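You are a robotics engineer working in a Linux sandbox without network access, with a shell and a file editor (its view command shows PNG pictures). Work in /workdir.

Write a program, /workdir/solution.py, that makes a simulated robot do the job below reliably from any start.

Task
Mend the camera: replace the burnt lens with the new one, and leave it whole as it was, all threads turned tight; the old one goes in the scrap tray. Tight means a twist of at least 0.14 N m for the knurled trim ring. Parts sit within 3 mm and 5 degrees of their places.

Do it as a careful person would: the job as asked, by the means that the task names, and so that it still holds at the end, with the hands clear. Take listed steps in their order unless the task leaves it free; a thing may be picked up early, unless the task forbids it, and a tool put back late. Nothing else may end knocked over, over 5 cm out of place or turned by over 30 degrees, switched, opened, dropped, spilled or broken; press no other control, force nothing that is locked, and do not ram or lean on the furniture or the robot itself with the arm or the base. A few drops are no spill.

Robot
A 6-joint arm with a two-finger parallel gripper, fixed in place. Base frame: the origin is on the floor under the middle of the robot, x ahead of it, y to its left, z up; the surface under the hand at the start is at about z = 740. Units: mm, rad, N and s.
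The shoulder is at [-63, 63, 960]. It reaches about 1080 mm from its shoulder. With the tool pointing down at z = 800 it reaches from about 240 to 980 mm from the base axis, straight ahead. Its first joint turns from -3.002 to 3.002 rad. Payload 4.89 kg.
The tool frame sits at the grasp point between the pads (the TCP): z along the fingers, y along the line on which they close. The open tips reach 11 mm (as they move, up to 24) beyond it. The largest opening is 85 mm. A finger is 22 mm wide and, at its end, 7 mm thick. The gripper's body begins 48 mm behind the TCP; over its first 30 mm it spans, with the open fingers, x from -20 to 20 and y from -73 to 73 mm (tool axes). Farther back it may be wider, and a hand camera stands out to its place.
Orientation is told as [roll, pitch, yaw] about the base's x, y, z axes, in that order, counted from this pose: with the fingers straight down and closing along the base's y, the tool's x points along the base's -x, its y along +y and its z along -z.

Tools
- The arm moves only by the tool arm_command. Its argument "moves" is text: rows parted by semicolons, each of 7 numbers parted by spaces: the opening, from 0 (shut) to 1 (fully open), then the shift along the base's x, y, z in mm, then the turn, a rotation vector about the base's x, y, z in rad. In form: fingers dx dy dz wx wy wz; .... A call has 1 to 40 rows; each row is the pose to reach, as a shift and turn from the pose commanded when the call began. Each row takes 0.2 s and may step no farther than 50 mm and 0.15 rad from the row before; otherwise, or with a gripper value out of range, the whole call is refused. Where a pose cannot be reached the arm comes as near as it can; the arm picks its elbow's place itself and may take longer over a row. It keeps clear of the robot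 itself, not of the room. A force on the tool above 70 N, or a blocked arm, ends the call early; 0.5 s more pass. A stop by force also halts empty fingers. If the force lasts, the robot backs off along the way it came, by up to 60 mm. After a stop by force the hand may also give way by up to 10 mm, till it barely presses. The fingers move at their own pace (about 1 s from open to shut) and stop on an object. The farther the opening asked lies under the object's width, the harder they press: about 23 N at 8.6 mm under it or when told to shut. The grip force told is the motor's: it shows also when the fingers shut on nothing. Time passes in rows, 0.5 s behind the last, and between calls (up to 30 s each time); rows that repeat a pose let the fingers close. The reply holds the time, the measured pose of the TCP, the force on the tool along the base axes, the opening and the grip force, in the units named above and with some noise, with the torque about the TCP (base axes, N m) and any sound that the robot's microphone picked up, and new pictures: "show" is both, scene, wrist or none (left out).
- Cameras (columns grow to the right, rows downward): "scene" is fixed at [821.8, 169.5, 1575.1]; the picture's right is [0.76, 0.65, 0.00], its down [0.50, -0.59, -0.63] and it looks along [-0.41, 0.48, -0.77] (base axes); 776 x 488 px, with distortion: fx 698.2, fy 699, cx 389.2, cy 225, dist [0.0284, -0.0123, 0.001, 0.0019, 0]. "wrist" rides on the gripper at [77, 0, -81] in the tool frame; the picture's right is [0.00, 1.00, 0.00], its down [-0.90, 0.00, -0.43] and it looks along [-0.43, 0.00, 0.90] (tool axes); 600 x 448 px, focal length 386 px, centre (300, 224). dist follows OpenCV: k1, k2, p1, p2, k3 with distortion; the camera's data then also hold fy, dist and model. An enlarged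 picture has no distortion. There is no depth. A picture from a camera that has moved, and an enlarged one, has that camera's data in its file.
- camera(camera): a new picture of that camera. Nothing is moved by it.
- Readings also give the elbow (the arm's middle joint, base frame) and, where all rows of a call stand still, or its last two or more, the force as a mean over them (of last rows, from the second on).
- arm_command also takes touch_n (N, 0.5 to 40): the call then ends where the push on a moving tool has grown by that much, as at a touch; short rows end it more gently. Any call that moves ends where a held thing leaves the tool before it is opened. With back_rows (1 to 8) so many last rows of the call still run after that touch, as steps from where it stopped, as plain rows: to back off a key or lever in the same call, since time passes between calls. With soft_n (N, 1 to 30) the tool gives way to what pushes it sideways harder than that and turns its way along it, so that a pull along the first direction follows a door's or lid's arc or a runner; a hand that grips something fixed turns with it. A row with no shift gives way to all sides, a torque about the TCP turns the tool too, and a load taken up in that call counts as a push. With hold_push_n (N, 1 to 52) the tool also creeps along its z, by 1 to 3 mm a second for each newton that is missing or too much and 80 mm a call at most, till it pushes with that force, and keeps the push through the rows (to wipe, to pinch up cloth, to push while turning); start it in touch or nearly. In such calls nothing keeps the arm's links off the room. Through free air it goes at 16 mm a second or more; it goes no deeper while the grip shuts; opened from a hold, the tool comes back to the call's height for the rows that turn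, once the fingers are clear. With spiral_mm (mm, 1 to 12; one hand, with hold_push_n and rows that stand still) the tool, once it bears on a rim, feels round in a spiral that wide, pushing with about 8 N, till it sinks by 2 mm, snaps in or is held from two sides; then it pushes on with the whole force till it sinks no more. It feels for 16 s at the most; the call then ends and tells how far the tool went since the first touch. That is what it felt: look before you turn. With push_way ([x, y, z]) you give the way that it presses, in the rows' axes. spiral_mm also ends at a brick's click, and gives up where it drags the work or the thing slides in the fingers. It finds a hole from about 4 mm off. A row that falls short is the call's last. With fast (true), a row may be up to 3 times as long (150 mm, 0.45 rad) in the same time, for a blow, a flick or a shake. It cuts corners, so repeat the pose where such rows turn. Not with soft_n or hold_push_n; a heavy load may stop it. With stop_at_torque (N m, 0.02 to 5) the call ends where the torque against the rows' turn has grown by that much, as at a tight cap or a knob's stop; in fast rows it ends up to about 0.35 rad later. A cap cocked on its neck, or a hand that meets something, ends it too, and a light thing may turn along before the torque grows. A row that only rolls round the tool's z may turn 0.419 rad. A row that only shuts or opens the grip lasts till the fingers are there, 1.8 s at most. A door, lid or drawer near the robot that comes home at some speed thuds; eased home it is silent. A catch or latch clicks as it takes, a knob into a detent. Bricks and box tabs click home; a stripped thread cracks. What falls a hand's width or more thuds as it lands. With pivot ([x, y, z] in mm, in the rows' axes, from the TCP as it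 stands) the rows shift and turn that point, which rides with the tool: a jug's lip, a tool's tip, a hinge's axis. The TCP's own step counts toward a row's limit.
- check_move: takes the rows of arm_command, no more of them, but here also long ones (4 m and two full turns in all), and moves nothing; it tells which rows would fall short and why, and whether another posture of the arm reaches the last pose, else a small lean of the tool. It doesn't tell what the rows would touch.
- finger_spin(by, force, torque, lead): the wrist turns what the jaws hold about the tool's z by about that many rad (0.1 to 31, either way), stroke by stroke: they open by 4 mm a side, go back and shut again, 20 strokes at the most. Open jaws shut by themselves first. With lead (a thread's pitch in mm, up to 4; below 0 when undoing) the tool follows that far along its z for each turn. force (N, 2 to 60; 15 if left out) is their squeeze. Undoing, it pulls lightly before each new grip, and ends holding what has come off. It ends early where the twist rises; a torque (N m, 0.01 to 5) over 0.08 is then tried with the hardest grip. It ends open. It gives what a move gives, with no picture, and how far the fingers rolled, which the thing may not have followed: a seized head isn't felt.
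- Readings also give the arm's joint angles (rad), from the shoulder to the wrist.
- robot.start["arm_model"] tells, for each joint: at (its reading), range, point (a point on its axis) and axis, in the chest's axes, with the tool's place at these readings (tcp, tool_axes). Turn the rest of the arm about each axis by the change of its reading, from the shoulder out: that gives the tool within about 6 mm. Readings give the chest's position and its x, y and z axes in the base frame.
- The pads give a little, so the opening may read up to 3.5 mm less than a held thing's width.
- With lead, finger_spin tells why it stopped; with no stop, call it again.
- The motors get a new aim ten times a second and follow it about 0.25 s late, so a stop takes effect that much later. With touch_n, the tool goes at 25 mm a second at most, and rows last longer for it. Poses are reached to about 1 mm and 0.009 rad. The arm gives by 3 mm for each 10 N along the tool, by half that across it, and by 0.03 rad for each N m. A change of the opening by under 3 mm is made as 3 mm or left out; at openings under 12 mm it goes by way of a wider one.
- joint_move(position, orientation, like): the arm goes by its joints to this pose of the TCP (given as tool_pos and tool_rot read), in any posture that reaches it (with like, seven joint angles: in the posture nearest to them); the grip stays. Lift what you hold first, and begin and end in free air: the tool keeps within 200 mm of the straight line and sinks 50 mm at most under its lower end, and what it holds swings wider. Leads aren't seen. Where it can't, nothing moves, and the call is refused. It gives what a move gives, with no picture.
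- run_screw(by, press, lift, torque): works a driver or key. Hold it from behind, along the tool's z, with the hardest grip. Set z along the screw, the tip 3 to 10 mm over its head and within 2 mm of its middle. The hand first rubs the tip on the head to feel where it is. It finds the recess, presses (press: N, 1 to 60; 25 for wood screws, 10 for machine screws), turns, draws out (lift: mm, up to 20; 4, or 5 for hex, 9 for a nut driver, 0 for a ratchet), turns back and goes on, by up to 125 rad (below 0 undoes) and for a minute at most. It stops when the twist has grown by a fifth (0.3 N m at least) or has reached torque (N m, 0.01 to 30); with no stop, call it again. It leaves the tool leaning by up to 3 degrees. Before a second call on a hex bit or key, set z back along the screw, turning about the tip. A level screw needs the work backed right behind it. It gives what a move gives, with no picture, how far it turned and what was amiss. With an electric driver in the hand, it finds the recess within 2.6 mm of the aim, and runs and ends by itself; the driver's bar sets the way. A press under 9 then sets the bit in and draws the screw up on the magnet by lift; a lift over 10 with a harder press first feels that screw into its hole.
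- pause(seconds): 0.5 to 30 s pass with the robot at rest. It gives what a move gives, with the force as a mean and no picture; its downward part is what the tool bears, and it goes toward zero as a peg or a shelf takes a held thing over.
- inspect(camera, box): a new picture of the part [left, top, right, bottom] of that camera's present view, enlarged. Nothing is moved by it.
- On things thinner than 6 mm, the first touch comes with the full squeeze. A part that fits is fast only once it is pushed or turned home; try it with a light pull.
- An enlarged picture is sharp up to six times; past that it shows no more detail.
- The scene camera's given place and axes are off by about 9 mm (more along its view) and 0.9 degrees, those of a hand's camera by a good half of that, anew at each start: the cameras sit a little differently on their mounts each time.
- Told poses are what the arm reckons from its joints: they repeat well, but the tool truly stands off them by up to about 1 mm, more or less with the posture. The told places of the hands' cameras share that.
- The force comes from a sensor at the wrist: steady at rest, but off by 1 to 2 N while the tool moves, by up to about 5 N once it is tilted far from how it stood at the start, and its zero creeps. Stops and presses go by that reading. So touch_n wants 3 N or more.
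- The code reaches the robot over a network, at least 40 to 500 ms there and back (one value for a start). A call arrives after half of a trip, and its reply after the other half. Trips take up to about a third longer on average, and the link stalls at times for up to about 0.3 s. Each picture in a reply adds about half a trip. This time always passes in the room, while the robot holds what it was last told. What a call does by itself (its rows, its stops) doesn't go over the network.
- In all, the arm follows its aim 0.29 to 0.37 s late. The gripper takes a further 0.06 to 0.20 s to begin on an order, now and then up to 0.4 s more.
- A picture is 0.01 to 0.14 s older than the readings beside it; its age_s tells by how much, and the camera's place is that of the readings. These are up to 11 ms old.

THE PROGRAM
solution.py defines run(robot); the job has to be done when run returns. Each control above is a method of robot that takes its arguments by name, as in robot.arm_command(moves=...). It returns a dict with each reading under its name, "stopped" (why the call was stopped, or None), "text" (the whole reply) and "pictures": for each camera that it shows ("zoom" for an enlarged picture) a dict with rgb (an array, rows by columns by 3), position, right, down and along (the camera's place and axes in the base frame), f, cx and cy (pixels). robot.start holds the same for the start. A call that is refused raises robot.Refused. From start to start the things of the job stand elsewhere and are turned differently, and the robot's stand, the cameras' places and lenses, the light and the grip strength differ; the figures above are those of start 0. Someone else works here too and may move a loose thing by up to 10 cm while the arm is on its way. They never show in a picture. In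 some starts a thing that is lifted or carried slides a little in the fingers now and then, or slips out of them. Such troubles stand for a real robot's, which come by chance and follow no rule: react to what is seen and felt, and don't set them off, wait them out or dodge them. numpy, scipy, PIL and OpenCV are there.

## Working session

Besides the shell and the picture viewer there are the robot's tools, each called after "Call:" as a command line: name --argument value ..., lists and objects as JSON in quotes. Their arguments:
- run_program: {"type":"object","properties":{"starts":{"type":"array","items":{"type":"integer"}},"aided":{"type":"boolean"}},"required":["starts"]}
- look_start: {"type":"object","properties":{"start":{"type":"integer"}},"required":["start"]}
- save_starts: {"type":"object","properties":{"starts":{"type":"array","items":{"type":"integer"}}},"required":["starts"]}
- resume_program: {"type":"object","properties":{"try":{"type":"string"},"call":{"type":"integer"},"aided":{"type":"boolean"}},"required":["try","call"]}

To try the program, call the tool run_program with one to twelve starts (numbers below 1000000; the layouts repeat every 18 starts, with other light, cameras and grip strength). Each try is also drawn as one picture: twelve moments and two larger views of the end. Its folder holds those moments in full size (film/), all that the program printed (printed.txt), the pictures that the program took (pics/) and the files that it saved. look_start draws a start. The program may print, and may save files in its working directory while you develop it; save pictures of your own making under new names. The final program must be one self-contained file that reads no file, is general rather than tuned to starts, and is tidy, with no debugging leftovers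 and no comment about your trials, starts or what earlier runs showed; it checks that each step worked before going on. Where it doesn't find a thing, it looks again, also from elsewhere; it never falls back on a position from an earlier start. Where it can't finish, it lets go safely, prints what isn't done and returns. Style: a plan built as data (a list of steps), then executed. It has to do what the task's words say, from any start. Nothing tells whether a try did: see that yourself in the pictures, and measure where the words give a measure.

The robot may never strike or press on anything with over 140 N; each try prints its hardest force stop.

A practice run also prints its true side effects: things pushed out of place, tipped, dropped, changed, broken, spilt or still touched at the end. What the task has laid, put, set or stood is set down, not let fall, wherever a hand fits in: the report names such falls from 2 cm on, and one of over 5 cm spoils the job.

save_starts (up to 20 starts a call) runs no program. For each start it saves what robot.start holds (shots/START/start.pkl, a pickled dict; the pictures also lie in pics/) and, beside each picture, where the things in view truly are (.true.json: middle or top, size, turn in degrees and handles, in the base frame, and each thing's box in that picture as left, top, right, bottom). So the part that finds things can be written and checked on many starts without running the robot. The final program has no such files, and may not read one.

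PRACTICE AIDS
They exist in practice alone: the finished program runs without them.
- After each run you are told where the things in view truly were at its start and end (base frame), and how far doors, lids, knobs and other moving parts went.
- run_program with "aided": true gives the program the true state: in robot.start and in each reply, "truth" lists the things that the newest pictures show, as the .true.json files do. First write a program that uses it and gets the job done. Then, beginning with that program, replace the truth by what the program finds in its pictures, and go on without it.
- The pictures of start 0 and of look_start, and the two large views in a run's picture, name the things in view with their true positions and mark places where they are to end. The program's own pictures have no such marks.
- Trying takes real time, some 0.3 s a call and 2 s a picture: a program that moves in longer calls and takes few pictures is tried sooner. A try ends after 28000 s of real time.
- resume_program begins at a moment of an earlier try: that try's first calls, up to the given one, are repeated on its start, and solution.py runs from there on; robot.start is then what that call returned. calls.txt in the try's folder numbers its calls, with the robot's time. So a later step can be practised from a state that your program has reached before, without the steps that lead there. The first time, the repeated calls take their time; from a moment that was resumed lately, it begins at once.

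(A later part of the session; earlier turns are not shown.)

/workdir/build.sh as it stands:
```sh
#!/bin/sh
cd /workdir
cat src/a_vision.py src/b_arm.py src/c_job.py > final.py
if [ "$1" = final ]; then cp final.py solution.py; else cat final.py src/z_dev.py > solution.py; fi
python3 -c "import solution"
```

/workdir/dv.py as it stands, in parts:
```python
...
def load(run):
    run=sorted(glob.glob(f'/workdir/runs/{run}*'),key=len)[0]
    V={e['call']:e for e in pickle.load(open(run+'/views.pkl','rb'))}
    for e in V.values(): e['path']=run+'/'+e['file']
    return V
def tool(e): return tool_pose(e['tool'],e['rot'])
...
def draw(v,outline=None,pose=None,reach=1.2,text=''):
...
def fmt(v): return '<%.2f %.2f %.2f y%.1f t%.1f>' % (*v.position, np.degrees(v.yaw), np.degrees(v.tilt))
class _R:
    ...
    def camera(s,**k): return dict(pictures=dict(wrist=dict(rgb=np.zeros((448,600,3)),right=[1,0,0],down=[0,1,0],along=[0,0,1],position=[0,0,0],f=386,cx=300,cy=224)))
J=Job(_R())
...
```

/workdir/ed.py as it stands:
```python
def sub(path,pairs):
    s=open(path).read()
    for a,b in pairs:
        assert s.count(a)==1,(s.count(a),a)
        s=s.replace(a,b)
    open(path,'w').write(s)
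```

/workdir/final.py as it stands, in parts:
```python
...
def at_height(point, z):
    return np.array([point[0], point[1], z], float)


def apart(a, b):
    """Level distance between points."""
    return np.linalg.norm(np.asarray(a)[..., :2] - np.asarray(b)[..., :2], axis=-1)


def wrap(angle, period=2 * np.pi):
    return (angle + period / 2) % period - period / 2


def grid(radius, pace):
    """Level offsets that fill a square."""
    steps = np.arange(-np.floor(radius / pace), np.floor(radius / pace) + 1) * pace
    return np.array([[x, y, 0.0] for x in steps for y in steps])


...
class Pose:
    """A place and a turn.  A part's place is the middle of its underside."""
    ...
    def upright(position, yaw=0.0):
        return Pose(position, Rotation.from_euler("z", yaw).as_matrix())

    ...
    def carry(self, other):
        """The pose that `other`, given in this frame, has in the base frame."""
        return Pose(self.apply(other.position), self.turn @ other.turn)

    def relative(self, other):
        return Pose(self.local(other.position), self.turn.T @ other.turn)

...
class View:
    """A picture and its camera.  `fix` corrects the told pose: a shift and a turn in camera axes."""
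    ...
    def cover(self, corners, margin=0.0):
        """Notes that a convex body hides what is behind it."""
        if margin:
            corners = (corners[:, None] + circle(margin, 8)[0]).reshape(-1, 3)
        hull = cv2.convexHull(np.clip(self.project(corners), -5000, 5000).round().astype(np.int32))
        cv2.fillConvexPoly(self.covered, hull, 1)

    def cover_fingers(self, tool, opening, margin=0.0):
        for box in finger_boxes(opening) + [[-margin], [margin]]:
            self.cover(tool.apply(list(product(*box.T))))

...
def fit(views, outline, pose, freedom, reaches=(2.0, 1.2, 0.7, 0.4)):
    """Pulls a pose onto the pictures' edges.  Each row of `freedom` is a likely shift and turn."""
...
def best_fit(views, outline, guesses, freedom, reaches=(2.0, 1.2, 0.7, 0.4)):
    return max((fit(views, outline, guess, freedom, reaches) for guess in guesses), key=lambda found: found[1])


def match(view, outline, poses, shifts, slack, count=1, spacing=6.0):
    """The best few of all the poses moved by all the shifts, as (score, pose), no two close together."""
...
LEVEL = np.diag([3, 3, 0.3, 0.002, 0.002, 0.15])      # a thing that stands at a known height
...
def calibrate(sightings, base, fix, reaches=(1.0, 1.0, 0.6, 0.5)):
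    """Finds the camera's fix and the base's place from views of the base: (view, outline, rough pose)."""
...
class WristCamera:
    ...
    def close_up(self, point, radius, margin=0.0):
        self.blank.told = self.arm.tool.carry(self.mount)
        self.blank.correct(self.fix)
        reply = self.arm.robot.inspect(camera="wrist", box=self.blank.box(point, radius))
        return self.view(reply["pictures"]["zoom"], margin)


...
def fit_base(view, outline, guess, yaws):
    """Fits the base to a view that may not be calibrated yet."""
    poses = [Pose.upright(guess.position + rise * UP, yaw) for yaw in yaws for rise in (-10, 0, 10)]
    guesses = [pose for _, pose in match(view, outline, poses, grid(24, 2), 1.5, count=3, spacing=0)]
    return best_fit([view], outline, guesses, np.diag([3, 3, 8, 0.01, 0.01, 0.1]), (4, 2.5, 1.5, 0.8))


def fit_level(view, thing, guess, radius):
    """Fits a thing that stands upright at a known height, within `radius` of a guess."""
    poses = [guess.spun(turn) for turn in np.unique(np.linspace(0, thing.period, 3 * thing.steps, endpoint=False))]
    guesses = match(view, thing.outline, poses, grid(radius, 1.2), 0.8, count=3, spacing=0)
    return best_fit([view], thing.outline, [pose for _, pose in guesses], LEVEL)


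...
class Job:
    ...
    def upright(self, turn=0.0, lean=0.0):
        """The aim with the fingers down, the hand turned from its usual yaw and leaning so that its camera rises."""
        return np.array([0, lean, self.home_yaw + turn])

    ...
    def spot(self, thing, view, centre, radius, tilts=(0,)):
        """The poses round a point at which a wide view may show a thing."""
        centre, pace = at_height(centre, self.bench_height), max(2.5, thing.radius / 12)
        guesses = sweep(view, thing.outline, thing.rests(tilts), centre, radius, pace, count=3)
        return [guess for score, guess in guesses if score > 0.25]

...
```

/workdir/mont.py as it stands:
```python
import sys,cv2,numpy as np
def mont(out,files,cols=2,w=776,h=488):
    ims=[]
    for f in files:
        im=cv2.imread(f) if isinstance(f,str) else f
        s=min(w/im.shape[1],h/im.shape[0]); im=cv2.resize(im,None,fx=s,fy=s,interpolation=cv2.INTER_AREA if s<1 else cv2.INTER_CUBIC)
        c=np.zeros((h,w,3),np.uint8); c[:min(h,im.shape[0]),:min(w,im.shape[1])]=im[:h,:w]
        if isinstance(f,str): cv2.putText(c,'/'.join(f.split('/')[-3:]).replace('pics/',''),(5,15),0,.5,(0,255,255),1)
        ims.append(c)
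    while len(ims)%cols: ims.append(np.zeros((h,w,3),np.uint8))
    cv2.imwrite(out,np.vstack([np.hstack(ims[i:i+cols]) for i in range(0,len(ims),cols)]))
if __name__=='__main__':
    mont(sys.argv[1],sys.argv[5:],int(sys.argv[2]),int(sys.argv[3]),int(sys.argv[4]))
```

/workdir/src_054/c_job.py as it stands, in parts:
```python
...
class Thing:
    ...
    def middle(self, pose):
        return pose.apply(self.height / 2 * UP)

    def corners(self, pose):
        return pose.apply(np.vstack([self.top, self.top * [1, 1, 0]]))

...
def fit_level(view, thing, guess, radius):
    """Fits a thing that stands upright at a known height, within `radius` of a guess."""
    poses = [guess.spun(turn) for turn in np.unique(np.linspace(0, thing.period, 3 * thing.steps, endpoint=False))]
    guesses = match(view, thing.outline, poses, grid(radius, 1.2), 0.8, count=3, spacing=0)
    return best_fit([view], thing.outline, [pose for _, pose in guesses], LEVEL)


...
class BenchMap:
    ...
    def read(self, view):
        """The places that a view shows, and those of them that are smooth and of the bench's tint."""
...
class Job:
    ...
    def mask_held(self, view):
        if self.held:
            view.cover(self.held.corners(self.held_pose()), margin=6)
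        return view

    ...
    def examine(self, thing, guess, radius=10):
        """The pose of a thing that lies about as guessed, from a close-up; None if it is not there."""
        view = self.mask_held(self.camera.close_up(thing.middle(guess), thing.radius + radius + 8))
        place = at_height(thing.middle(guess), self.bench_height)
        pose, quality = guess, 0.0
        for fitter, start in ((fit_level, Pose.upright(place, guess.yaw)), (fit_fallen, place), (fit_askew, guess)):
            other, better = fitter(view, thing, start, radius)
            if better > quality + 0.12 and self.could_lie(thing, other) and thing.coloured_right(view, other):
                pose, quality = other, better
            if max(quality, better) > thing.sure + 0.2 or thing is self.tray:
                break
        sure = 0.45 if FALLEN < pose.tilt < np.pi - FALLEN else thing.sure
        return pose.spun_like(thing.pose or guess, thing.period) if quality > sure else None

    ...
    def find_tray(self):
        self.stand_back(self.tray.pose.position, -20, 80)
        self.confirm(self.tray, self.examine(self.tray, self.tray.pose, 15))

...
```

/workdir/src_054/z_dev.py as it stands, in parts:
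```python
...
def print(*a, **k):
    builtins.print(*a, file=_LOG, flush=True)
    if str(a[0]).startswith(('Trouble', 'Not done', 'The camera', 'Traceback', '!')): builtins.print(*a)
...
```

View /workdir/m.png

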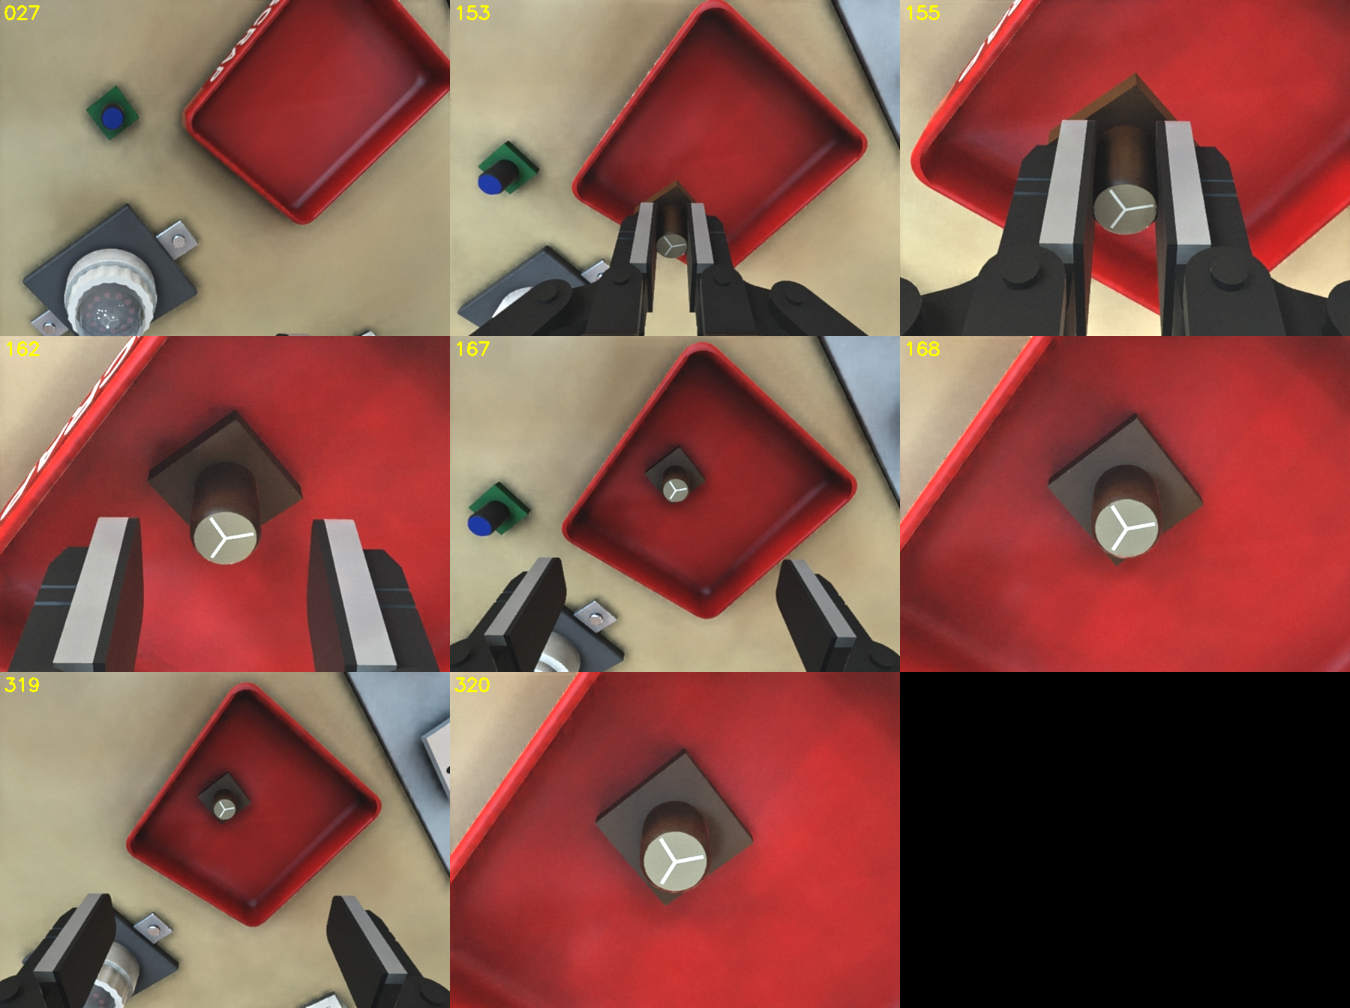

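```bash
cd /workdir && cat > replay.py <<'E'
import json
from dv import *
MOUNT=None
def pic(run,name):
    p=json.load(open(f'runs/{run}/pics/{name}.json')); p['rgb']=cv2.imread(f'runs/{run}/pics/{name}.png')[...,::-1]; return p
def inv(p): return p.relative(Pose(np.zeros(3),np.eye(3)))
MOUNT=Pose([77,0,-81],Rotation.from_matrix(np.array([[0,1,0],[-.902,0,-.432],[-.432,0,.902]]).T).as_matrix())
def vw(run,name,fix,gap=85,margin=6):
    v=View(pic(run,name),fix); v.cover_fingers(v.told.carry(inv(MOUNT)),gap,margin); return v
def names(run): return sorted(f.split('/')[-1][:-4] for f in glob.glob(f'runs/{run}/pics/*.png'))
def cal(run,xy):
    S=[]; b=Pose.upright([*xy,740])
    for n in [n for n in names(run) if 'zoom' in n][:6]:
        v=vw(run,n,np.zeros(6)); p,q=fit_base(v,base_outline,b,[0]); S.append((v,base_outline,p))
    return calibrate(S,b,np.zeros(6))
if __name__=='__main__':
    run='054_start2003'
    fix,b,q=cal(run,(560,710)); print(fix.round(3),fmt(b),np.round(q,2))
    J.base=b
    G=J.spot(J.tray,vw(run,'026_wrist',fix,margin=4),b.position,320); print([fmt(g) for g in G])
    ims=[]
    p=G[0]
    for n,gap,r in (('027_zoom',85,10),('153_zoom',14,15),('167_zoom',85,15),('319_zoom',85,15)):
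        v=vw(run,n,fix,gap,0); p,q=fit_level(v,J.tray,Pose.upright(at_height(p.position,740),p.yaw),r)
        t,qt=fit_level(v,J.tray,Pose.upright([381,677,740],np.radians(14)),2)
        print(n,fmt(p),round(q,2),'from truth',fmt(t),round(qt,2))
        ims+=[draw(v,tray_outline,p,text=n),draw(v,tray_outline,t,text='true')]
    mont('m.png',ims[:4],2,600,448)
E
python3 replay.py
```

```text
[-0.421  0.444  1.39  -0.004  0.012 -0.008] <559.82 708.90 740.00 y-0.1 t0.0> [0.84 0.85 0.86 0.62 0.72 0.64]
['<386.26 655.33 740.00 y15.0 t0.0>', '<366.60 675.68 740.00 y15.0 t0.0>', '<373.39 695.33 740.00 y15.0 t0.0>']
027_zoom <391.96 654.75 739.98 y104.2 t0.0> 0.53 from truth <381.14 676.43 740.62 y14.5 t0.1> 0.67
153_zoom <385.48 656.03 740.28 y-165.7 t0.0> 0.51 from truth <380.56 675.54 740.55 y14.2 t0.0> 0.82
167_zoom <385.56 655.97 740.77 y-165.8 t0.1> 0.58 from truth <380.65 675.26 740.98 y14.2 t0.0> 0.89
319_zoom <385.10 657.82 740.75 y-165.8 t0.1> 0.58 from truth <380.60 675.44 741.03 y14.2 t0.0> 0.89
```

View /workdir/m.png

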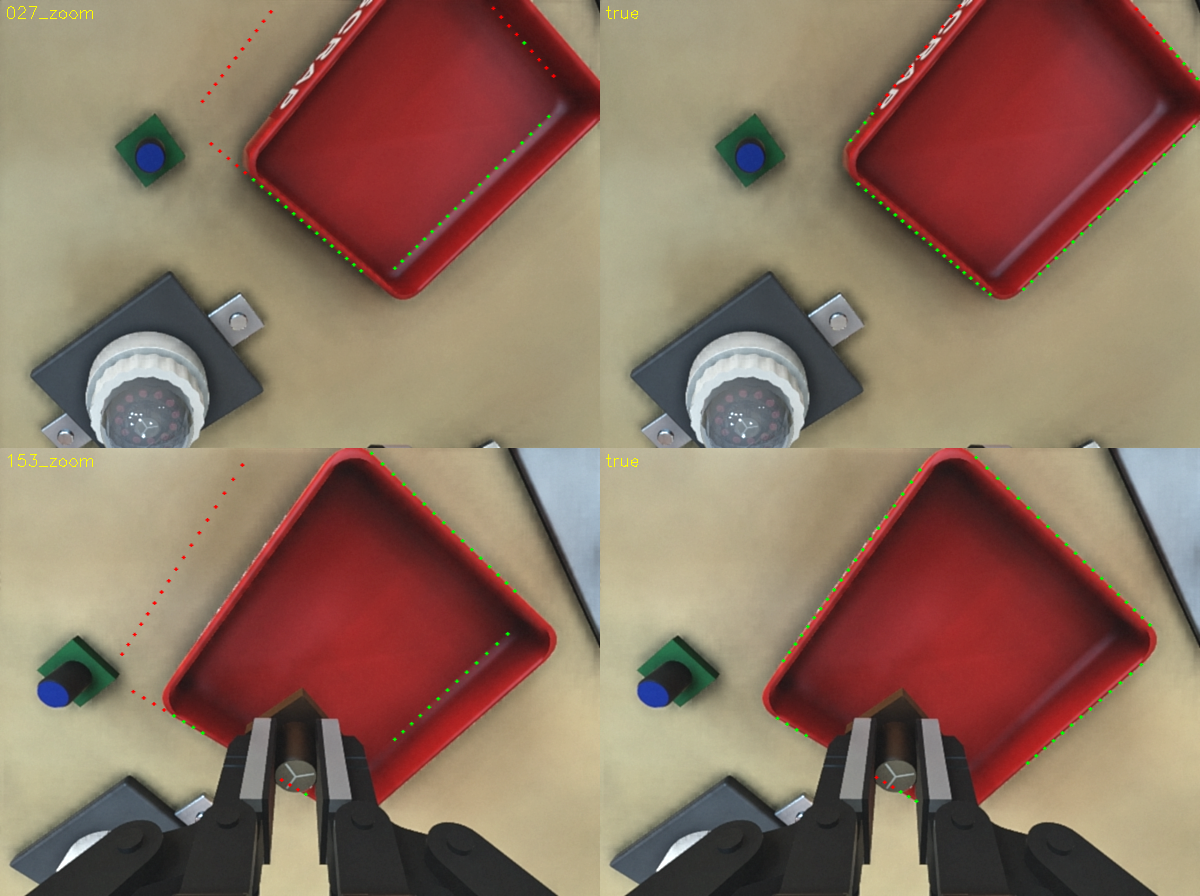

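```bash
cd /workdir && python3 - <<'E'
from ed import sub
sub('src/c_job.py',[
('''    guesses = match(view, thing.outline, poses, grid(radius, 1.2), 0.8, count=3, spacing=0)
    return best_fit([view], thing.outline, [pose for _, pose in guesses], LEVEL)
''','''    pace = max(1.2, radius / 14)
    guesses = match(view, thing.outline, poses, grid(radius, pace), pace / 1.5, count=3, spacing=0)
    return best_fit([view], thing.outline, [pose for _, pose in guesses], LEVEL)
'''),
('''        view = self.mask_held(self.camera.close_up(thing.middle(guess), thing.radius + radius + 8))
''','''        radius = max(radius, thing.radius / 3)
        view = self.mask_held(self.camera.close_up(thing.middle(guess), thing.radius + radius + 8))
'''),
('''self.examine(self.tray, self.tray.pose, 15))''','''self.examine(self.tray, self.tray.pose))'''),
])
E
./build.sh final && cat > t_tray.py <<'E'
import re,time
from replay import *
run='054_start2003'
fix,b,q=cal(run,(560,710))
for n,gap in (('027_zoom',85),('153_zoom',14),('167_zoom',85),('319_zoom',85)):
    t0=time.time(); p,q=fit_level(vw(run,n,fix,gap,0),J.tray,Pose.upright([386.3,655.3,740],np.radians(15)),27); print(n,fmt(p),round(q,2),'%.1fs'%(time.time()-t0))
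rng=np.random.default_rng(0); R=[]
for d in sorted(glob.glob('runs/035_*')+glob.glob('runs/04[56]_*')):
    V=load(d[5:]); L=re.findall(r'examine@(\d+) scrap tray <(\S+) (\S+) (\S+) y(\S+) t\S+> q \[(\S+?)\]',open(d+'/log.txt').read())
    ref=Pose.upright([float(v) for v in L[-1][1:4]],np.radians(float(L[-1][4])))
    for k,l in enumerate(L[:2]):
        e=V[int(l[0])]; v=view(e)
        if e['held']: v.cover(J.old_lens.corners(tool(e).carry(Pose(*e['grip']))),6)
        g=Pose.upright(ref.position+[*rng.uniform(-22,22,2),0],ref.yaw+rng.uniform(-.2,.2))
        p,q=fit_level(v,J.tray,g,27); R.append((k,apart(p.position,ref.position),abs(np.degrees(wrap(p.yaw-ref.yaw,np.pi))),q,float(l[5])))
        if R[-1][1]>3 or R[-1][2]>3: print(d,l,fmt(p),q)
R=np.array(R)
for k in (0,1): print(k,len(R[R[:,0]==k]),'min/med/max of miss, yaw, q, old q',np.percentile(R[R[:,0]==k][:,1:],[0,50,100],axis=0).round(2).T.tolist())
E
python3 t_tray.py
```

```text
027_zoom <381.16 676.71 740.24 y14.4 t0.1> 0.57 0.3s
153_zoom <380.56 675.54 740.55 y14.2 t0.0> 0.82 0.3s
167_zoom <380.65 675.26 740.98 y14.2 t0.0> 0.89 0.3s
319_zoom <380.60 675.46 741.02 y14.2 t0.1> 0.89 0.3s
runs/035_start105 ('125', '476.4', '672.8', '739.5', '2', '0.67') <476.33 672.82 739.83 y-177.6 t0.0> 0.6742654206617823
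runs/035_start107 ('123', '340.1', '712.6', '739.9', '0', '0.62') <335.12 717.65 739.79 y90.0 t0.0> 0.6071428571428571
runs/035_start109 ('120', '336.7', '716.0', '739.6', '90', '0.63') <336.74 716.00 739.36 y89.7 t0.0> 0.6335195899009705
0 36 min/med/max of miss, yaw, q, old q [[0.16, 0.67, 1.64], [0.0, 0.19, 0.49], [0.65, 0.82, 0.89], [0.51, 0.8, 0.87]]
1 36 min/med/max of miss, yaw, q, old q [[0.03, 0.38, 8.85], [0.02, 0.23, 89.96], [0.6, 0.85, 0.86], [0.62, 0.84, 0.86]]
```

```bash
cd /workdir && cat > t_tray2.py <<'E'
import re
from replay import *
ims=[]
for r,c in (('035_start105',125),('035_start107',123),('035_start109',120)):
    V=load(r); L=re.findall(r'examine@(\d+) scrap tray <(\S+) (\S+) (\S+) y(\S+) t\S+> q \[(\S+?)\]',open('runs/'+r+'/log.txt').read()); print(L)
    ref=Pose.upright([float(v) for v in L[-1][1:4]],np.radians(float(L[-1][4])))
    e=V[c]; v=view(e); v.cover(J.old_lens.corners(tool(e).carry(Pose(*e['grip']))),6)
    p,q=fit_level(v,J.tray,ref,27); t,qt=fit([v],tray_outline,ref,LEVEL)
    print(fmt(p),q,fmt(t),qt); ims+=[draw(v,tray_outline,p,text=r),draw(v,tray_outline,t,text='ref')]
mont('m.png',ims,2,500,373)
E
python3 t_tray2.py
```

```text
[('23', '468.6', '677.5', '740.3', '92', '0.67'), ('125', '476.4', '672.8', '739.5', '2', '0.67'), ('138', '469.2', '677.9', '739.3', '92', '0.86'), ('302', '468.9', '677.6', '739.8', '92', '0.73')]
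<476.33 672.82 739.83 y-177.6 t0.0> 0.6742505419929072 <469.08 677.50 739.81 y92.4 t0.0> 0.5925925925925926
[('23', '340.3', '709.6', '739.7', '0', '0.87'), ('123', '340.1', '712.6', '739.9', '0', '0.62'), ('136', '340.1', '710.0', '739.8', '0', '0.73'), ('288', '339.9', '710.2', '739.8', '0', '0.73')]
<335.11 717.67 739.79 y90.0 t0.0> 0.6071428571428571 <340.10 710.12 739.92 y-0.0 t0.0> 0.5925925925925926
[('23', '341.7', '708.0', '740.0', '-0', '0.86'), ('120', '336.7', '716.0', '739.6', '90', '0.63'), ('133', '341.6', '708.9', '739.0', '-0', '0.78'), ('289', '341.5', '709.1', '739.3', '-0', '0.73')]
<336.74 716.00 739.34 y89.7 t0.0> 0.6335056466715676 <341.70 708.74 739.35 y-0.4 t0.0> 0.5471698113207547
```

View /workdir/m.png

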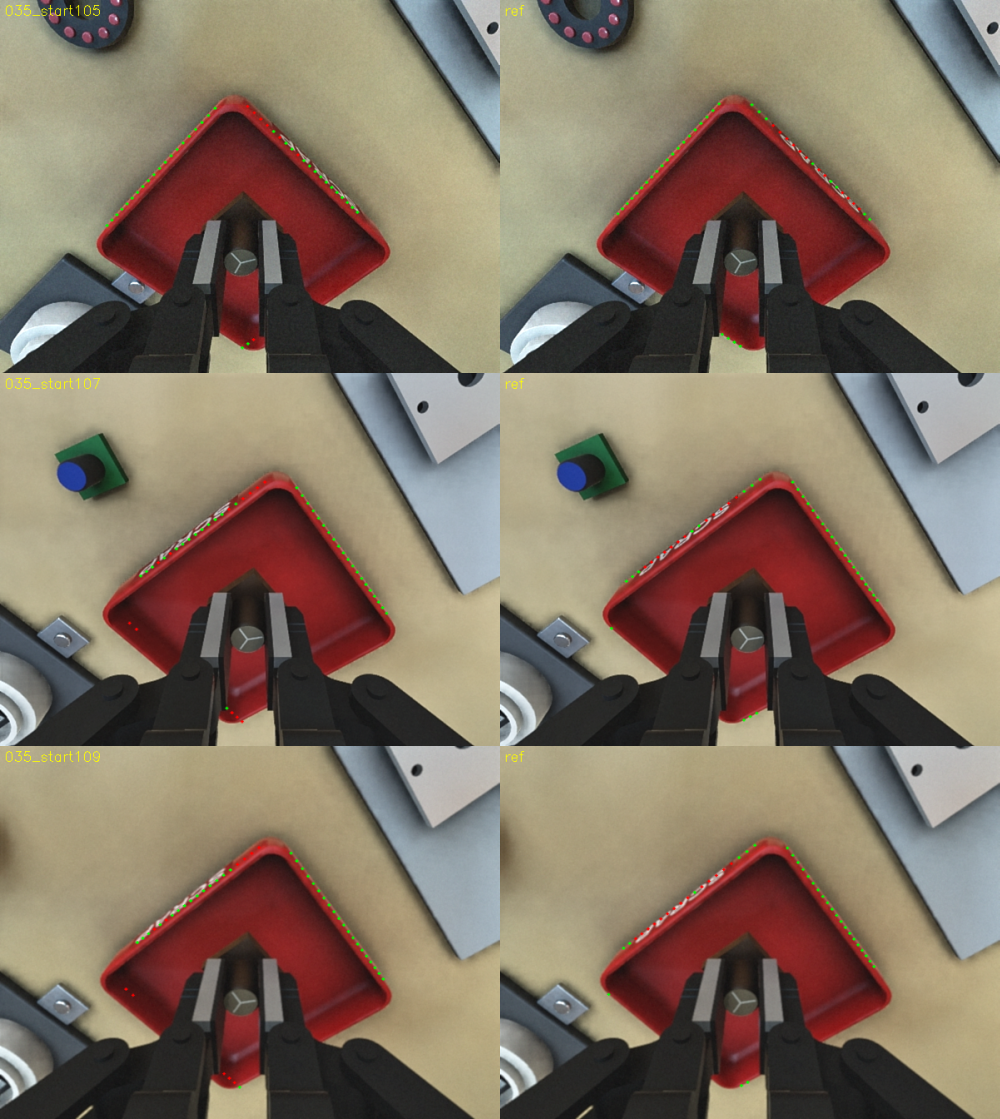

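```bash
cd /workdir && ./build.sh final && cp -r src src_055 && cmp final.py solution.py && awk 'length>120' solution.py | wc -l; md5sum solution.py
```

```text
0
81ed1313e29cd5dbb830f395f2594540  solution.py
```

Call:
run_program --starts '[3000,3001,3002,3003,3004,3005,3006,3007,3008,3009,3010,3011]' --aided false

```text
start 3000: the program ran to its end; ended at 583 s after 292 calls; force stops 0; side effects: none; picture: runs/055_start3000/film.png
truly, at the start (base frame, mm): new lens middle [448.0, 565.0, 752.0], turned -166.0 degrees; lamp ring middle [610.0, 660.0, 776.0], turned 0.0 degrees; clear dome middle [610.0, 660.0, 792.0], turned 0.0 degrees; knurled trim ring middle [610.0, 660.0, 774.0], turned 0.0 degrees; burnt lens middle [610.0, 660.0, 778.0], turned 0.0 degrees; wdc scrap top [440.0, 710.0, 744.0], turned 0.0 degrees
truly, at the end (base frame, mm): new lens middle [610.0, 660.0, 778.0], turned -180.0 degrees; lamp ring middle [609.0, 660.0, 776.0], turned 1.0 degrees; clear dome middle [610.0, 660.0, 792.0], turned -3.0 degrees; knurled trim ring middle [610.0, 660.0, 774.0], turned -1.0 degrees; burnt lens middle [440.0, 710.0, 756.0], turned 0.0 degrees; wdc scrap top [440.0, 710.0, 744.0], turned 0.0 degrees; scrap tray middle [440.0, 710.0, 753.0], turned 0.0 degrees; keypad board middle [260.0, 590.0, 764.0], turned 0.0 degrees; switch plate middle [260.0, 670.0, 756.0], turned 0.0 degrees; plate holder middle [260.0, 670.0, 747.0], turned 0.0 degrees; volume knob middle [260.0, 745.0, 753.0], turned 0.0 degrees; camera parts holder middle [795.0, 680.0, 743.0], turned 0.0 degrees; leaflet middle [597.0, 937.0, 873.0], turned -4.0 degrees
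The camera is mended.

start 3001: the program ran to its end; ended at 642 s after 283 calls; force stops 0; side effects: none; picture: runs/055_start3001/film.png
truly, at the start (base frame, mm): new lens middle [479.0, 511.0, 752.0], turned -144.0 degrees; lamp ring middle [610.0, 660.0, 776.0], turned 0.0 degrees; clear dome middle [610.0, 660.0, 792.0], turned 0.0 degrees; knurled trim ring middle [610.0, 660.0, 774.0], turned 0.0 degrees; burnt lens middle [610.0, 660.0, 778.0], turned 0.0 degrees; wdc scrap top [443.0, 630.0, 744.0], turned 88.0 degrees; keypad board middle [260.0, 590.0, 764.0], turned 0.0 degrees; scrap tray middle [443.0, 630.0, 753.0], turned 88.0 degrees; switch plate middle [260.0, 670.0, 756.0], turned 0.0 degrees; plate holder middle [260.0, 670.0, 747.0], turned 0.0 degrees
truly, at the end (base frame, mm): new lens middle [610.0, 660.0, 778.0], turned -180.0 degrees; lamp ring middle [609.0, 661.0, 776.0], turned 0.0 degrees; clear dome middle [610.0, 660.0, 792.0], turned -1.0 degrees; knurled trim ring middle [610.0, 660.0, 774.0], turned -1.0 degrees; burnt lens middle [443.0, 629.0, 756.0], turned 0.0 degrees; wdc scrap top [443.0, 630.0, 744.0], turned 88.0 degrees; scrap tray middle [443.0, 630.0, 753.0], turned 88.0 degrees; keypad board middle [260.0, 590.0, 764.0], turned 0.0 degrees; switch plate middle [260.0, 670.0, 756.0], turned 0.0 degrees; plate holder middle [260.0, 670.0, 747.0], turned 0.0 degrees; volume knob middle [260.0, 745.0, 753.0], turned 0.0 degrees; camera parts holder middle [795.0, 680.0, 743.0], turned 0.0 degrees; leaflet middle [701.0, 927.0, 873.0], turned -2.0 degrees
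The camera is mended.

start 3002: the program ran to its end; ended at 583 s after 277 calls; force stops 0; side effects: none; picture: runs/055_start3002/film.png
truly, at the start (base frame, mm): new lens middle [456.0, 645.0, 752.0], turned -51.0 degrees; lamp ring middle [560.0, 760.0, 776.0], turned 0.0 degrees; clear dome middle [560.0, 760.0, 792.0], turned 0.0 degrees; knurled trim ring middle [560.0, 760.0, 774.0], turned 0.0 degrees; burnt lens middle [560.0, 760.0, 778.0], turned 0.0 degrees; wdc scrap top [390.0, 810.0, 744.0], turned 0.0 degrees; keypad case middle [30.0, 750.0, 750.0], turned 0.0 degrees
truly, at the end (base frame, mm): new lens middle [560.0, 760.0, 778.0], turned -89.0 degrees; lamp ring middle [560.0, 760.0, 776.0], turned 0.0 degrees; clear dome middle [561.0, 760.0, 792.0], turned -2.0 degrees; knurled trim ring middle [560.0, 760.0, 774.0], turned 0.0 degrees; burnt lens middle [390.0, 809.0, 756.0], turned 0.0 degrees; wdc scrap top [390.0, 810.0, 744.0], turned 0.0 degrees; scrap tray middle [390.0, 810.0, 753.0], turned 0.0 degrees; keypad board middle [210.0, 690.0, 764.0], turned 0.0 degrees; switch plate middle [210.0, 770.0, 756.0], turned 0.0 degrees; plate holder middle [210.0, 770.0, 747.0], turned 0.0 degrees; camera parts holder middle [745.0, 780.0, 743.0], turned 0.0 degrees; volume knob middle [210.0, 845.0, 753.0], turned 0.0 degrees; leaflet middle [475.0, 1032.0, 873.0], turned 5.0 degrees
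The camera is mended.

start 3003: the program ran to its end; ended at 580 s after 278 calls; force stops 0; side effects: none; picture: runs/055_start3003/film.png
truly, at the start (base frame, mm): new lens middle [517.0, 519.0, 752.0], turned 6.0 degrees; lamp ring middle [610.0, 660.0, 776.0], turned 0.0 degrees; clear dome middle [610.0, 660.0, 792.0], turned 0.0 degrees; knurled trim ring middle [610.0, 660.0, 774.0], turned 0.0 degrees; burnt lens middle [610.0, 660.0, 778.0], turned 0.0 degrees; wdc scrap top [468.0, 677.0, 744.0], turned -88.0 degrees; keypad case middle [80.0, 650.0, 750.0], turned 0.0 degrees; keypad board middle [260.0, 590.0, 764.0], turned 0.0 degrees; switch plate middle [260.0, 670.0, 756.0], turned 0.0 degrees; plate holder middle [260.0, 670.0, 747.0], turned 0.0 degrees; volume knob middle [260.0, 745.0, 753.0], turned 0.0 degrees; leaflet middle [80.0, 949.0, 873.0], turned 0.0 degrees
truly, at the end (base frame, mm): new lens middle [610.0, 660.0, 778.0], turned 0.0 degrees; lamp ring middle [610.0, 660.0, 776.0], turned 0.0 degrees; clear dome middle [610.0, 660.0, 792.0], turned 0.0 degrees; knurled trim ring middle [610.0, 660.0, 774.0], turned -1.0 degrees; burnt lens middle [467.0, 676.0, 756.0], turned 0.0 degrees; wdc scrap top [468.0, 677.0, 744.0], turned -88.0 degrees; scrap tray middle [468.0, 677.0, 753.0], turned -88.0 degrees; keypad board middle [260.0, 590.0, 764.0], turned 0.0 degrees; switch plate middle [260.0, 670.0, 756.0], turned 0.0 degrees; plate holder middle [260.0, 670.0, 747.0], turned 0.0 degrees; camera parts holder middle [795.0, 680.0, 743.0], turned 0.0 degrees
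The camera is mended.

start 3004: the program ran to its end; ended at 552 s after 284 calls; force stops 0; side effects: none; picture: runs/055_start3004/film.png
truly, at the start (base frame, mm): new lens middle [728.0, 528.0, 752.0], turned -138.0 degrees; lamp ring middle [660.0, 660.0, 776.0], turned 0.0 degrees; clear dome middle [660.0, 660.0, 792.0], turned 0.0 degrees; knurled trim ring middle [660.0, 660.0, 774.0], turned 0.0 degrees; burnt lens middle [660.0, 660.0, 778.0], turned 0.0 degrees; wdc scrap top [503.0, 694.0, 744.0], turned -62.0 degrees; keypad case middle [130.0, 650.0, 750.0], turned 0.0 degrees
truly, at the end (base frame, mm): new lens middle [660.0, 660.0, 778.0], turned 180.0 degrees; lamp ring middle [660.0, 660.0, 776.0], turned 0.0 degrees; clear dome middle [660.0, 660.0, 792.0], turned 0.0 degrees; knurled trim ring middle [660.0, 660.0, 774.0], turned -1.0 degrees; burnt lens middle [502.0, 693.0, 756.0], turned 15.0 degrees; wdc scrap top [503.0, 694.0, 744.0], turned -62.0 degrees; scrap tray middle [503.0, 694.0, 753.0], turned -62.0 degrees; keypad board middle [310.0, 590.0, 764.0], turned 0.0 degrees; switch plate middle [310.0, 670.0, 756.0], turned 0.0 degrees; plate holder middle [310.0, 670.0, 747.0], turned 0.0 degrees; camera parts holder middle [845.0, 680.0, 743.0], turned 0.0 degrees; leaflet middle [662.0, 934.0, 873.0], turned 1.0 degrees
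The camera is mended.

start 3005: the program ran to its end; ended at 627 s after 292 calls; force stops 0; side effects: none; picture: runs/055_start3005/film.png
truly, at the start (base frame, mm): new lens middle [353.0, 602.0, 752.0], turned -106.0 degrees; lamp ring middle [510.0, 660.0, 776.0], turned 0.0 degrees; clear dome middle [510.0, 660.0, 792.0], turned 0.0 degrees; knurled trim ring middle [510.0, 660.0, 774.0], turned 0.0 degrees; burnt lens middle [510.0, 660.0, 778.0], turned 0.0 degrees; wdc scrap top [340.0, 710.0, 744.0], turned 0.0 degrees; keypad board middle [160.0, 590.0, 764.0], turned 0.0 degrees; scrap tray middle [340.0, 710.0, 753.0], turned 0.0 degrees; switch plate middle [160.0, 670.0, 756.0], turned 0.0 degrees; plate holder middle [160.0, 670.0, 747.0], turned 0.0 degrees
truly, at the end (base frame, mm): new lens middle [510.0, 660.0, 778.0], turned -90.0 degrees; lamp ring middle [510.0, 660.0, 776.0], turned 0.0 degrees; clear dome middle [511.0, 660.0, 792.0], turned 0.0 degrees; knurled trim ring middle [510.0, 660.0, 774.0], turned 0.0 degrees; burnt lens middle [340.0, 710.0, 756.0], turned 0.0 degrees; wdc scrap top [340.0, 710.0, 744.0], turned 0.0 degrees; scrap tray middle [340.0, 710.0, 753.0], turned 0.0 degrees; keypad board middle [160.0, 590.0, 764.0], turned 0.0 degrees; switch plate middle [160.0, 670.0, 756.0], turned 0.0 degrees; plate holder middle [160.0, 670.0, 747.0], turned 0.0 degrees; camera parts holder middle [695.0, 680.0, 743.0], turned 0.0 degrees; volume knob middle [160.0, 745.0, 753.0], turned 0.0 degrees; leaflet middle [531.0, 939.0, 873.0], turned -1.0 degrees
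The camera is mended.

start 3006: the program ran to its end; ended at 656 s after 286 calls; force stops 0; side effects: none; picture: runs/055_start3006/film.png
truly, at the start (base frame, mm): new lens middle [515.0, 496.0, 752.0], turned -35.0 degrees; lamp ring middle [610.0, 660.0, 776.0], turned 0.0 degrees; clear dome middle [610.0, 660.0, 792.0], turned 0.0 degrees; knurled trim ring middle [610.0, 660.0, 774.0], turned 0.0 degrees; burnt lens middle [610.0, 660.0, 778.0], turned 0.0 degrees; wdc scrap top [440.0, 710.0, 744.0], turned 0.0 degrees
truly, at the end (base frame, mm): new lens middle [610.0, 660.0, 778.0], turned -90.0 degrees; lamp ring middle [610.0, 660.0, 776.0], turned 0.0 degrees; clear dome middle [610.0, 660.0, 792.0], turned -1.0 degrees; knurled trim ring middle [610.0, 660.0, 774.0], turned 0.0 degrees; burnt lens middle [440.0, 709.0, 756.0], turned 0.0 degrees; wdc scrap top [440.0, 710.0, 744.0], turned 0.0 degrees; scrap tray middle [440.0, 710.0, 753.0], turned 0.0 degrees; keypad board middle [260.0, 590.0, 764.0], turned 0.0 degrees; switch plate middle [260.0, 670.0, 756.0], turned 0.0 degrees; plate holder middle [260.0, 670.0, 747.0], turned 0.0 degrees; volume knob middle [260.0, 745.0, 753.0], turned 0.0 degrees; camera parts holder middle [795.0, 680.0, 743.0], turned 0.0 degrees; leaflet middle [569.0, 926.0, 873.0], turned -6.0 degrees
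The camera is mended.

start 3007: the program ran to its end; ended at 550 s after 277 calls; force stops 0; side effects: none; picture: runs/055_start3007/film.png
truly, at the start (base frame, mm): new lens middle [494.0, 491.0, 752.0], turned -85.0 degrees; lamp ring middle [510.0, 660.0, 776.0], turned 0.0 degrees; clear dome middle [510.0, 660.0, 792.0], turned 0.0 degrees; knurled trim ring middle [510.0, 660.0, 774.0], turned 0.0 degrees; burnt lens middle [510.0, 660.0, 778.0], turned 0.0 degrees; wdc scrap top [340.0, 710.0, 744.0], turned 0.0 degrees
truly, at the end (base frame, mm): new lens middle [510.0, 660.0, 778.0], turned -90.0 degrees; lamp ring middle [510.0, 661.0, 776.0], turned 0.0 degrees; clear dome middle [510.0, 660.0, 792.0], turned -1.0 degrees; knurled trim ring middle [510.0, 660.0, 774.0], turned -48.0 degrees; burnt lens middle [339.0, 709.0, 756.0], turned 0.0 degrees; wdc scrap top [340.0, 710.0, 744.0], turned 0.0 degrees; scrap tray middle [340.0, 710.0, 753.0], turned 0.0 degrees; keypad board middle [160.0, 590.0, 764.0], turned 0.0 degrees; switch plate middle [160.0, 670.0, 756.0], turned 0.0 degrees; plate holder middle [160.0, 670.0, 747.0], turned 0.0 degrees; camera parts holder middle [695.0, 680.0, 743.0], turned 0.0 degrees; volume knob middle [160.0, 745.0, 753.0], turned 0.0 degrees; leaflet middle [573.0, 938.0, 873.0], turned -2.0 degrees
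The camera is mended.

start 3008: the program ran to its end; ended at 592 s after 298 calls; force stops 0; side effects: none; picture: runs/055_start3008/film.png
truly, at the start (base frame, mm): new lens middle [490.0, 611.0, 752.0], turned -134.0 degrees; lamp ring middle [510.0, 710.0, 776.0], turned 0.0 degrees; clear dome middle [510.0, 710.0, 792.0], turned 0.0 degrees; knurled trim ring middle [510.0, 710.0, 774.0], turned 0.0 degrees; burnt lens middle [510.0, 710.0, 778.0], turned 0.0 degrees; wdc scrap top [373.0, 632.0, 744.0], turned 163.0 degrees; keypad board middle [160.0, 640.0, 764.0], turned 0.0 degrees; switch plate middle [160.0, 720.0, 756.0], turned 0.0 degrees; plate holder middle [160.0, 720.0, 747.0], turned 0.0 degrees; scrap tray middle [373.0, 632.0, 753.0], turned 163.0 degrees
truly, at the end (base frame, mm): new lens middle [510.0, 710.0, 778.0], turned -180.0 degrees; lamp ring middle [510.0, 710.0, 776.0], turned 1.0 degrees; clear dome middle [510.0, 710.0, 792.0], turned -1.0 degrees; knurled trim ring middle [510.0, 710.0, 774.0], turned -1.0 degrees; burnt lens middle [373.0, 632.0, 756.0], turned 0.0 degrees; wdc scrap top [373.0, 632.0, 744.0], turned 163.0 degrees; scrap tray middle [373.0, 632.0, 753.0], turned 163.0 degrees; keypad board middle [160.0, 640.0, 764.0], turned 0.0 degrees; switch plate middle [160.0, 720.0, 756.0], turned 0.0 degrees; plate holder middle [160.0, 720.0, 747.0], turned 0.0 degrees; camera parts holder middle [695.0, 730.0, 743.0], turned 0.0 degrees; volume knob middle [160.0, 795.0, 753.0], turned 0.0 degrees; leaflet middle [569.0, 976.0, 873.0], turned -1.0 degrees
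The camera is mended.

start 3009: the program ran to its end; ended at 777 s after 457 calls; force stops 0; side effects: none; picture: runs/055_start3009/film.png
truly, at the start (base frame, mm): new lens middle [723.0, 554.0, 752.0], turned -93.0 degrees; lamp ring middle [660.0, 660.0, 776.0], turned 0.0 degrees; clear dome middle [660.0, 660.0, 792.0], turned 0.0 degrees; knurled trim ring middle [660.0, 660.0, 774.0], turned 0.0 degrees; burnt lens middle [660.0, 660.0, 778.0], turned 0.0 degrees; wdc scrap top [567.0, 510.0, 744.0], turned -9.0 degrees; scrap tray middle [567.0, 510.0, 753.0], turned -9.0 degrees; keypad board middle [310.0, 590.0, 764.0], turned 0.0 degrees
truly, at the end (base frame, mm): new lens middle [660.0, 659.0, 778.0], turned -90.0 degrees; lamp ring middle [660.0, 659.0, 776.0], turned 0.0 degrees; clear dome middle [661.0, 660.0, 792.0], turned 0.0 degrees; knurled trim ring middle [660.0, 660.0, 774.0], turned -2.0 degrees; burnt lens middle [567.0, 509.0, 756.0], turned 0.0 degrees; wdc scrap top [567.0, 510.0, 744.0], turned -9.0 degrees; scrap tray middle [567.0, 510.0, 753.0], turned -9.0 degrees; keypad board middle [310.0, 590.0, 764.0], turned 0.0 degrees; switch plate middle [310.0, 670.0, 756.0], turned 0.0 degrees; plate holder middle [310.0, 670.0, 747.0], turned 0.0 degrees; volume knob middle [310.0, 745.0, 753.0], turned 0.0 degrees; camera parts holder middle [845.0, 680.0, 743.0], turned 0.0 degrees; leaflet middle [727.0, 933.0, 873.0], turned 3.0 degrees
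Trouble: the fingers have missed the lamp ring
Trouble: the fingers have missed the lamp ring
Trouble: the fingers have missed the lamp ring
Trouble: the fingers have missed the lamp ring
Trouble: the fingers have missed the lamp ring
The camera is mended.

start 3010: the program ran to its end; ended at 580 s after 271 calls; force stops 0; side effects: none; picture: runs/055_start3010/film.png
truly, at the start (base frame, mm): new lens middle [480.0, 579.0, 752.0], turned -25.0 degrees; lamp ring middle [610.0, 660.0, 776.0], turned 0.0 degrees; clear dome middle [610.0, 660.0, 792.0], turned 0.0 degrees; knurled trim ring middle [610.0, 660.0, 774.0], turned 0.0 degrees; burnt lens middle [610.0, 660.0, 778.0], turned 0.0 degrees; wdc scrap top [440.0, 710.0, 744.0], turned 0.0 degrees; keypad board middle [260.0, 590.0, 764.0], turned 0.0 degrees; keypad case middle [80.0, 650.0, 750.0], turned 0.0 degrees; switch plate middle [260.0, 670.0, 756.0], turned 0.0 degrees; plate holder middle [260.0, 670.0, 747.0], turned 0.0 degrees; volume knob middle [260.0, 745.0, 753.0], turned 0.0 degrees
truly, at the end (base frame, mm): new lens middle [610.0, 660.0, 778.0], turned 0.0 degrees; lamp ring middle [610.0, 660.0, 776.0], turned 0.0 degrees; clear dome middle [610.0, 660.0, 792.0], turned -1.0 degrees; knurled trim ring middle [610.0, 660.0, 774.0], turned -1.0 degrees; burnt lens middle [440.0, 709.0, 756.0], turned 0.0 degrees; wdc scrap top [440.0, 710.0, 744.0], turned 0.0 degrees; scrap tray middle [440.0, 710.0, 753.0], turned 0.0 degrees; keypad board middle [260.0, 590.0, 764.0], turned 0.0 degrees; switch plate middle [260.0, 670.0, 756.0], turned 0.0 degrees; plate holder middle [260.0, 670.0, 747.0], turned 0.0 degrees; volume knob middle [260.0, 745.0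, 753.0], turned 0.0 degrees; camera parts holder middle [795.0, 680.0, 743.0], turned 0.0 degrees; leaflet middle [646.0, 931.0, 873.0], turned -2.0 degrees
The camera is mended.

start 3011: the program ran to its end; ended at 685 s after 310 calls; force stops 0; side effects: none; picture: runs/055_start3011/film.png
truly, at the start (base frame, mm): new lens middle [482.0, 611.0, 752.0], turned 90.0 degrees; lamp ring middle [560.0, 710.0, 776.0], turned 0.0 degrees; clear dome middle [560.0, 710.0, 792.0], turned 0.0 degrees; knurled trim ring middle [560.0, 710.0, 774.0], turned 0.0 degrees; burnt lens middle [560.0, 710.0, 778.0], turned 0.0 degrees; wdc scrap top [381.0, 677.0, 744.0], turned 14.0 degrees; keypad board middle [210.0, 640.0, 764.0], turned 0.0 degrees; switch plate middle [210.0, 720.0, 756.0], turned 0.0 degrees; plate holder middle [210.0, 720.0, 747.0], turned 0.0 degrees; keypad case middle [30.0, 700.0, 750.0], turned 0.0 degrees; volume knob middle [210.0, 795.0, 753.0], turned 0.0 degrees; scrap tray middle [381.0, 677.0, 753.0], turned 14.0 degrees
truly, at the end (base frame, mm): new lens middle [560.0, 710.0, 778.0], turned 91.0 degrees; lamp ring middle [560.0, 711.0, 776.0], turned 0.0 degrees; clear dome middle [560.0, 709.0, 792.0], turned -4.0 degrees; knurled trim ring middle [560.0, 710.0, 774.0], turned -2.0 degrees; burnt lens middle [381.0, 677.0, 756.0], turned 0.0 degrees; wdc scrap top [381.0, 677.0, 744.0], turned 14.0 degrees; scrap tray middle [381.0, 677.0, 753.0], turned 14.0 degrees; keypad board middle [210.0, 640.0, 764.0], turned 0.0 degrees; switch plate middle [210.0, 720.0, 756.0], turned 0.0 degrees; plate holder middle [210.0, 720.0, 747.0], turned 0.0 degrees; camera parts holder middle [745.0, 730.0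, 743.0], turned 0.0 degrees; volume knob middle [210.0, 795.0, 753.0], turned 0.0 degrees; leaflet middle [631.0, 965.0, 873.0], turned 0.0 degrees
The camera is mended.
```

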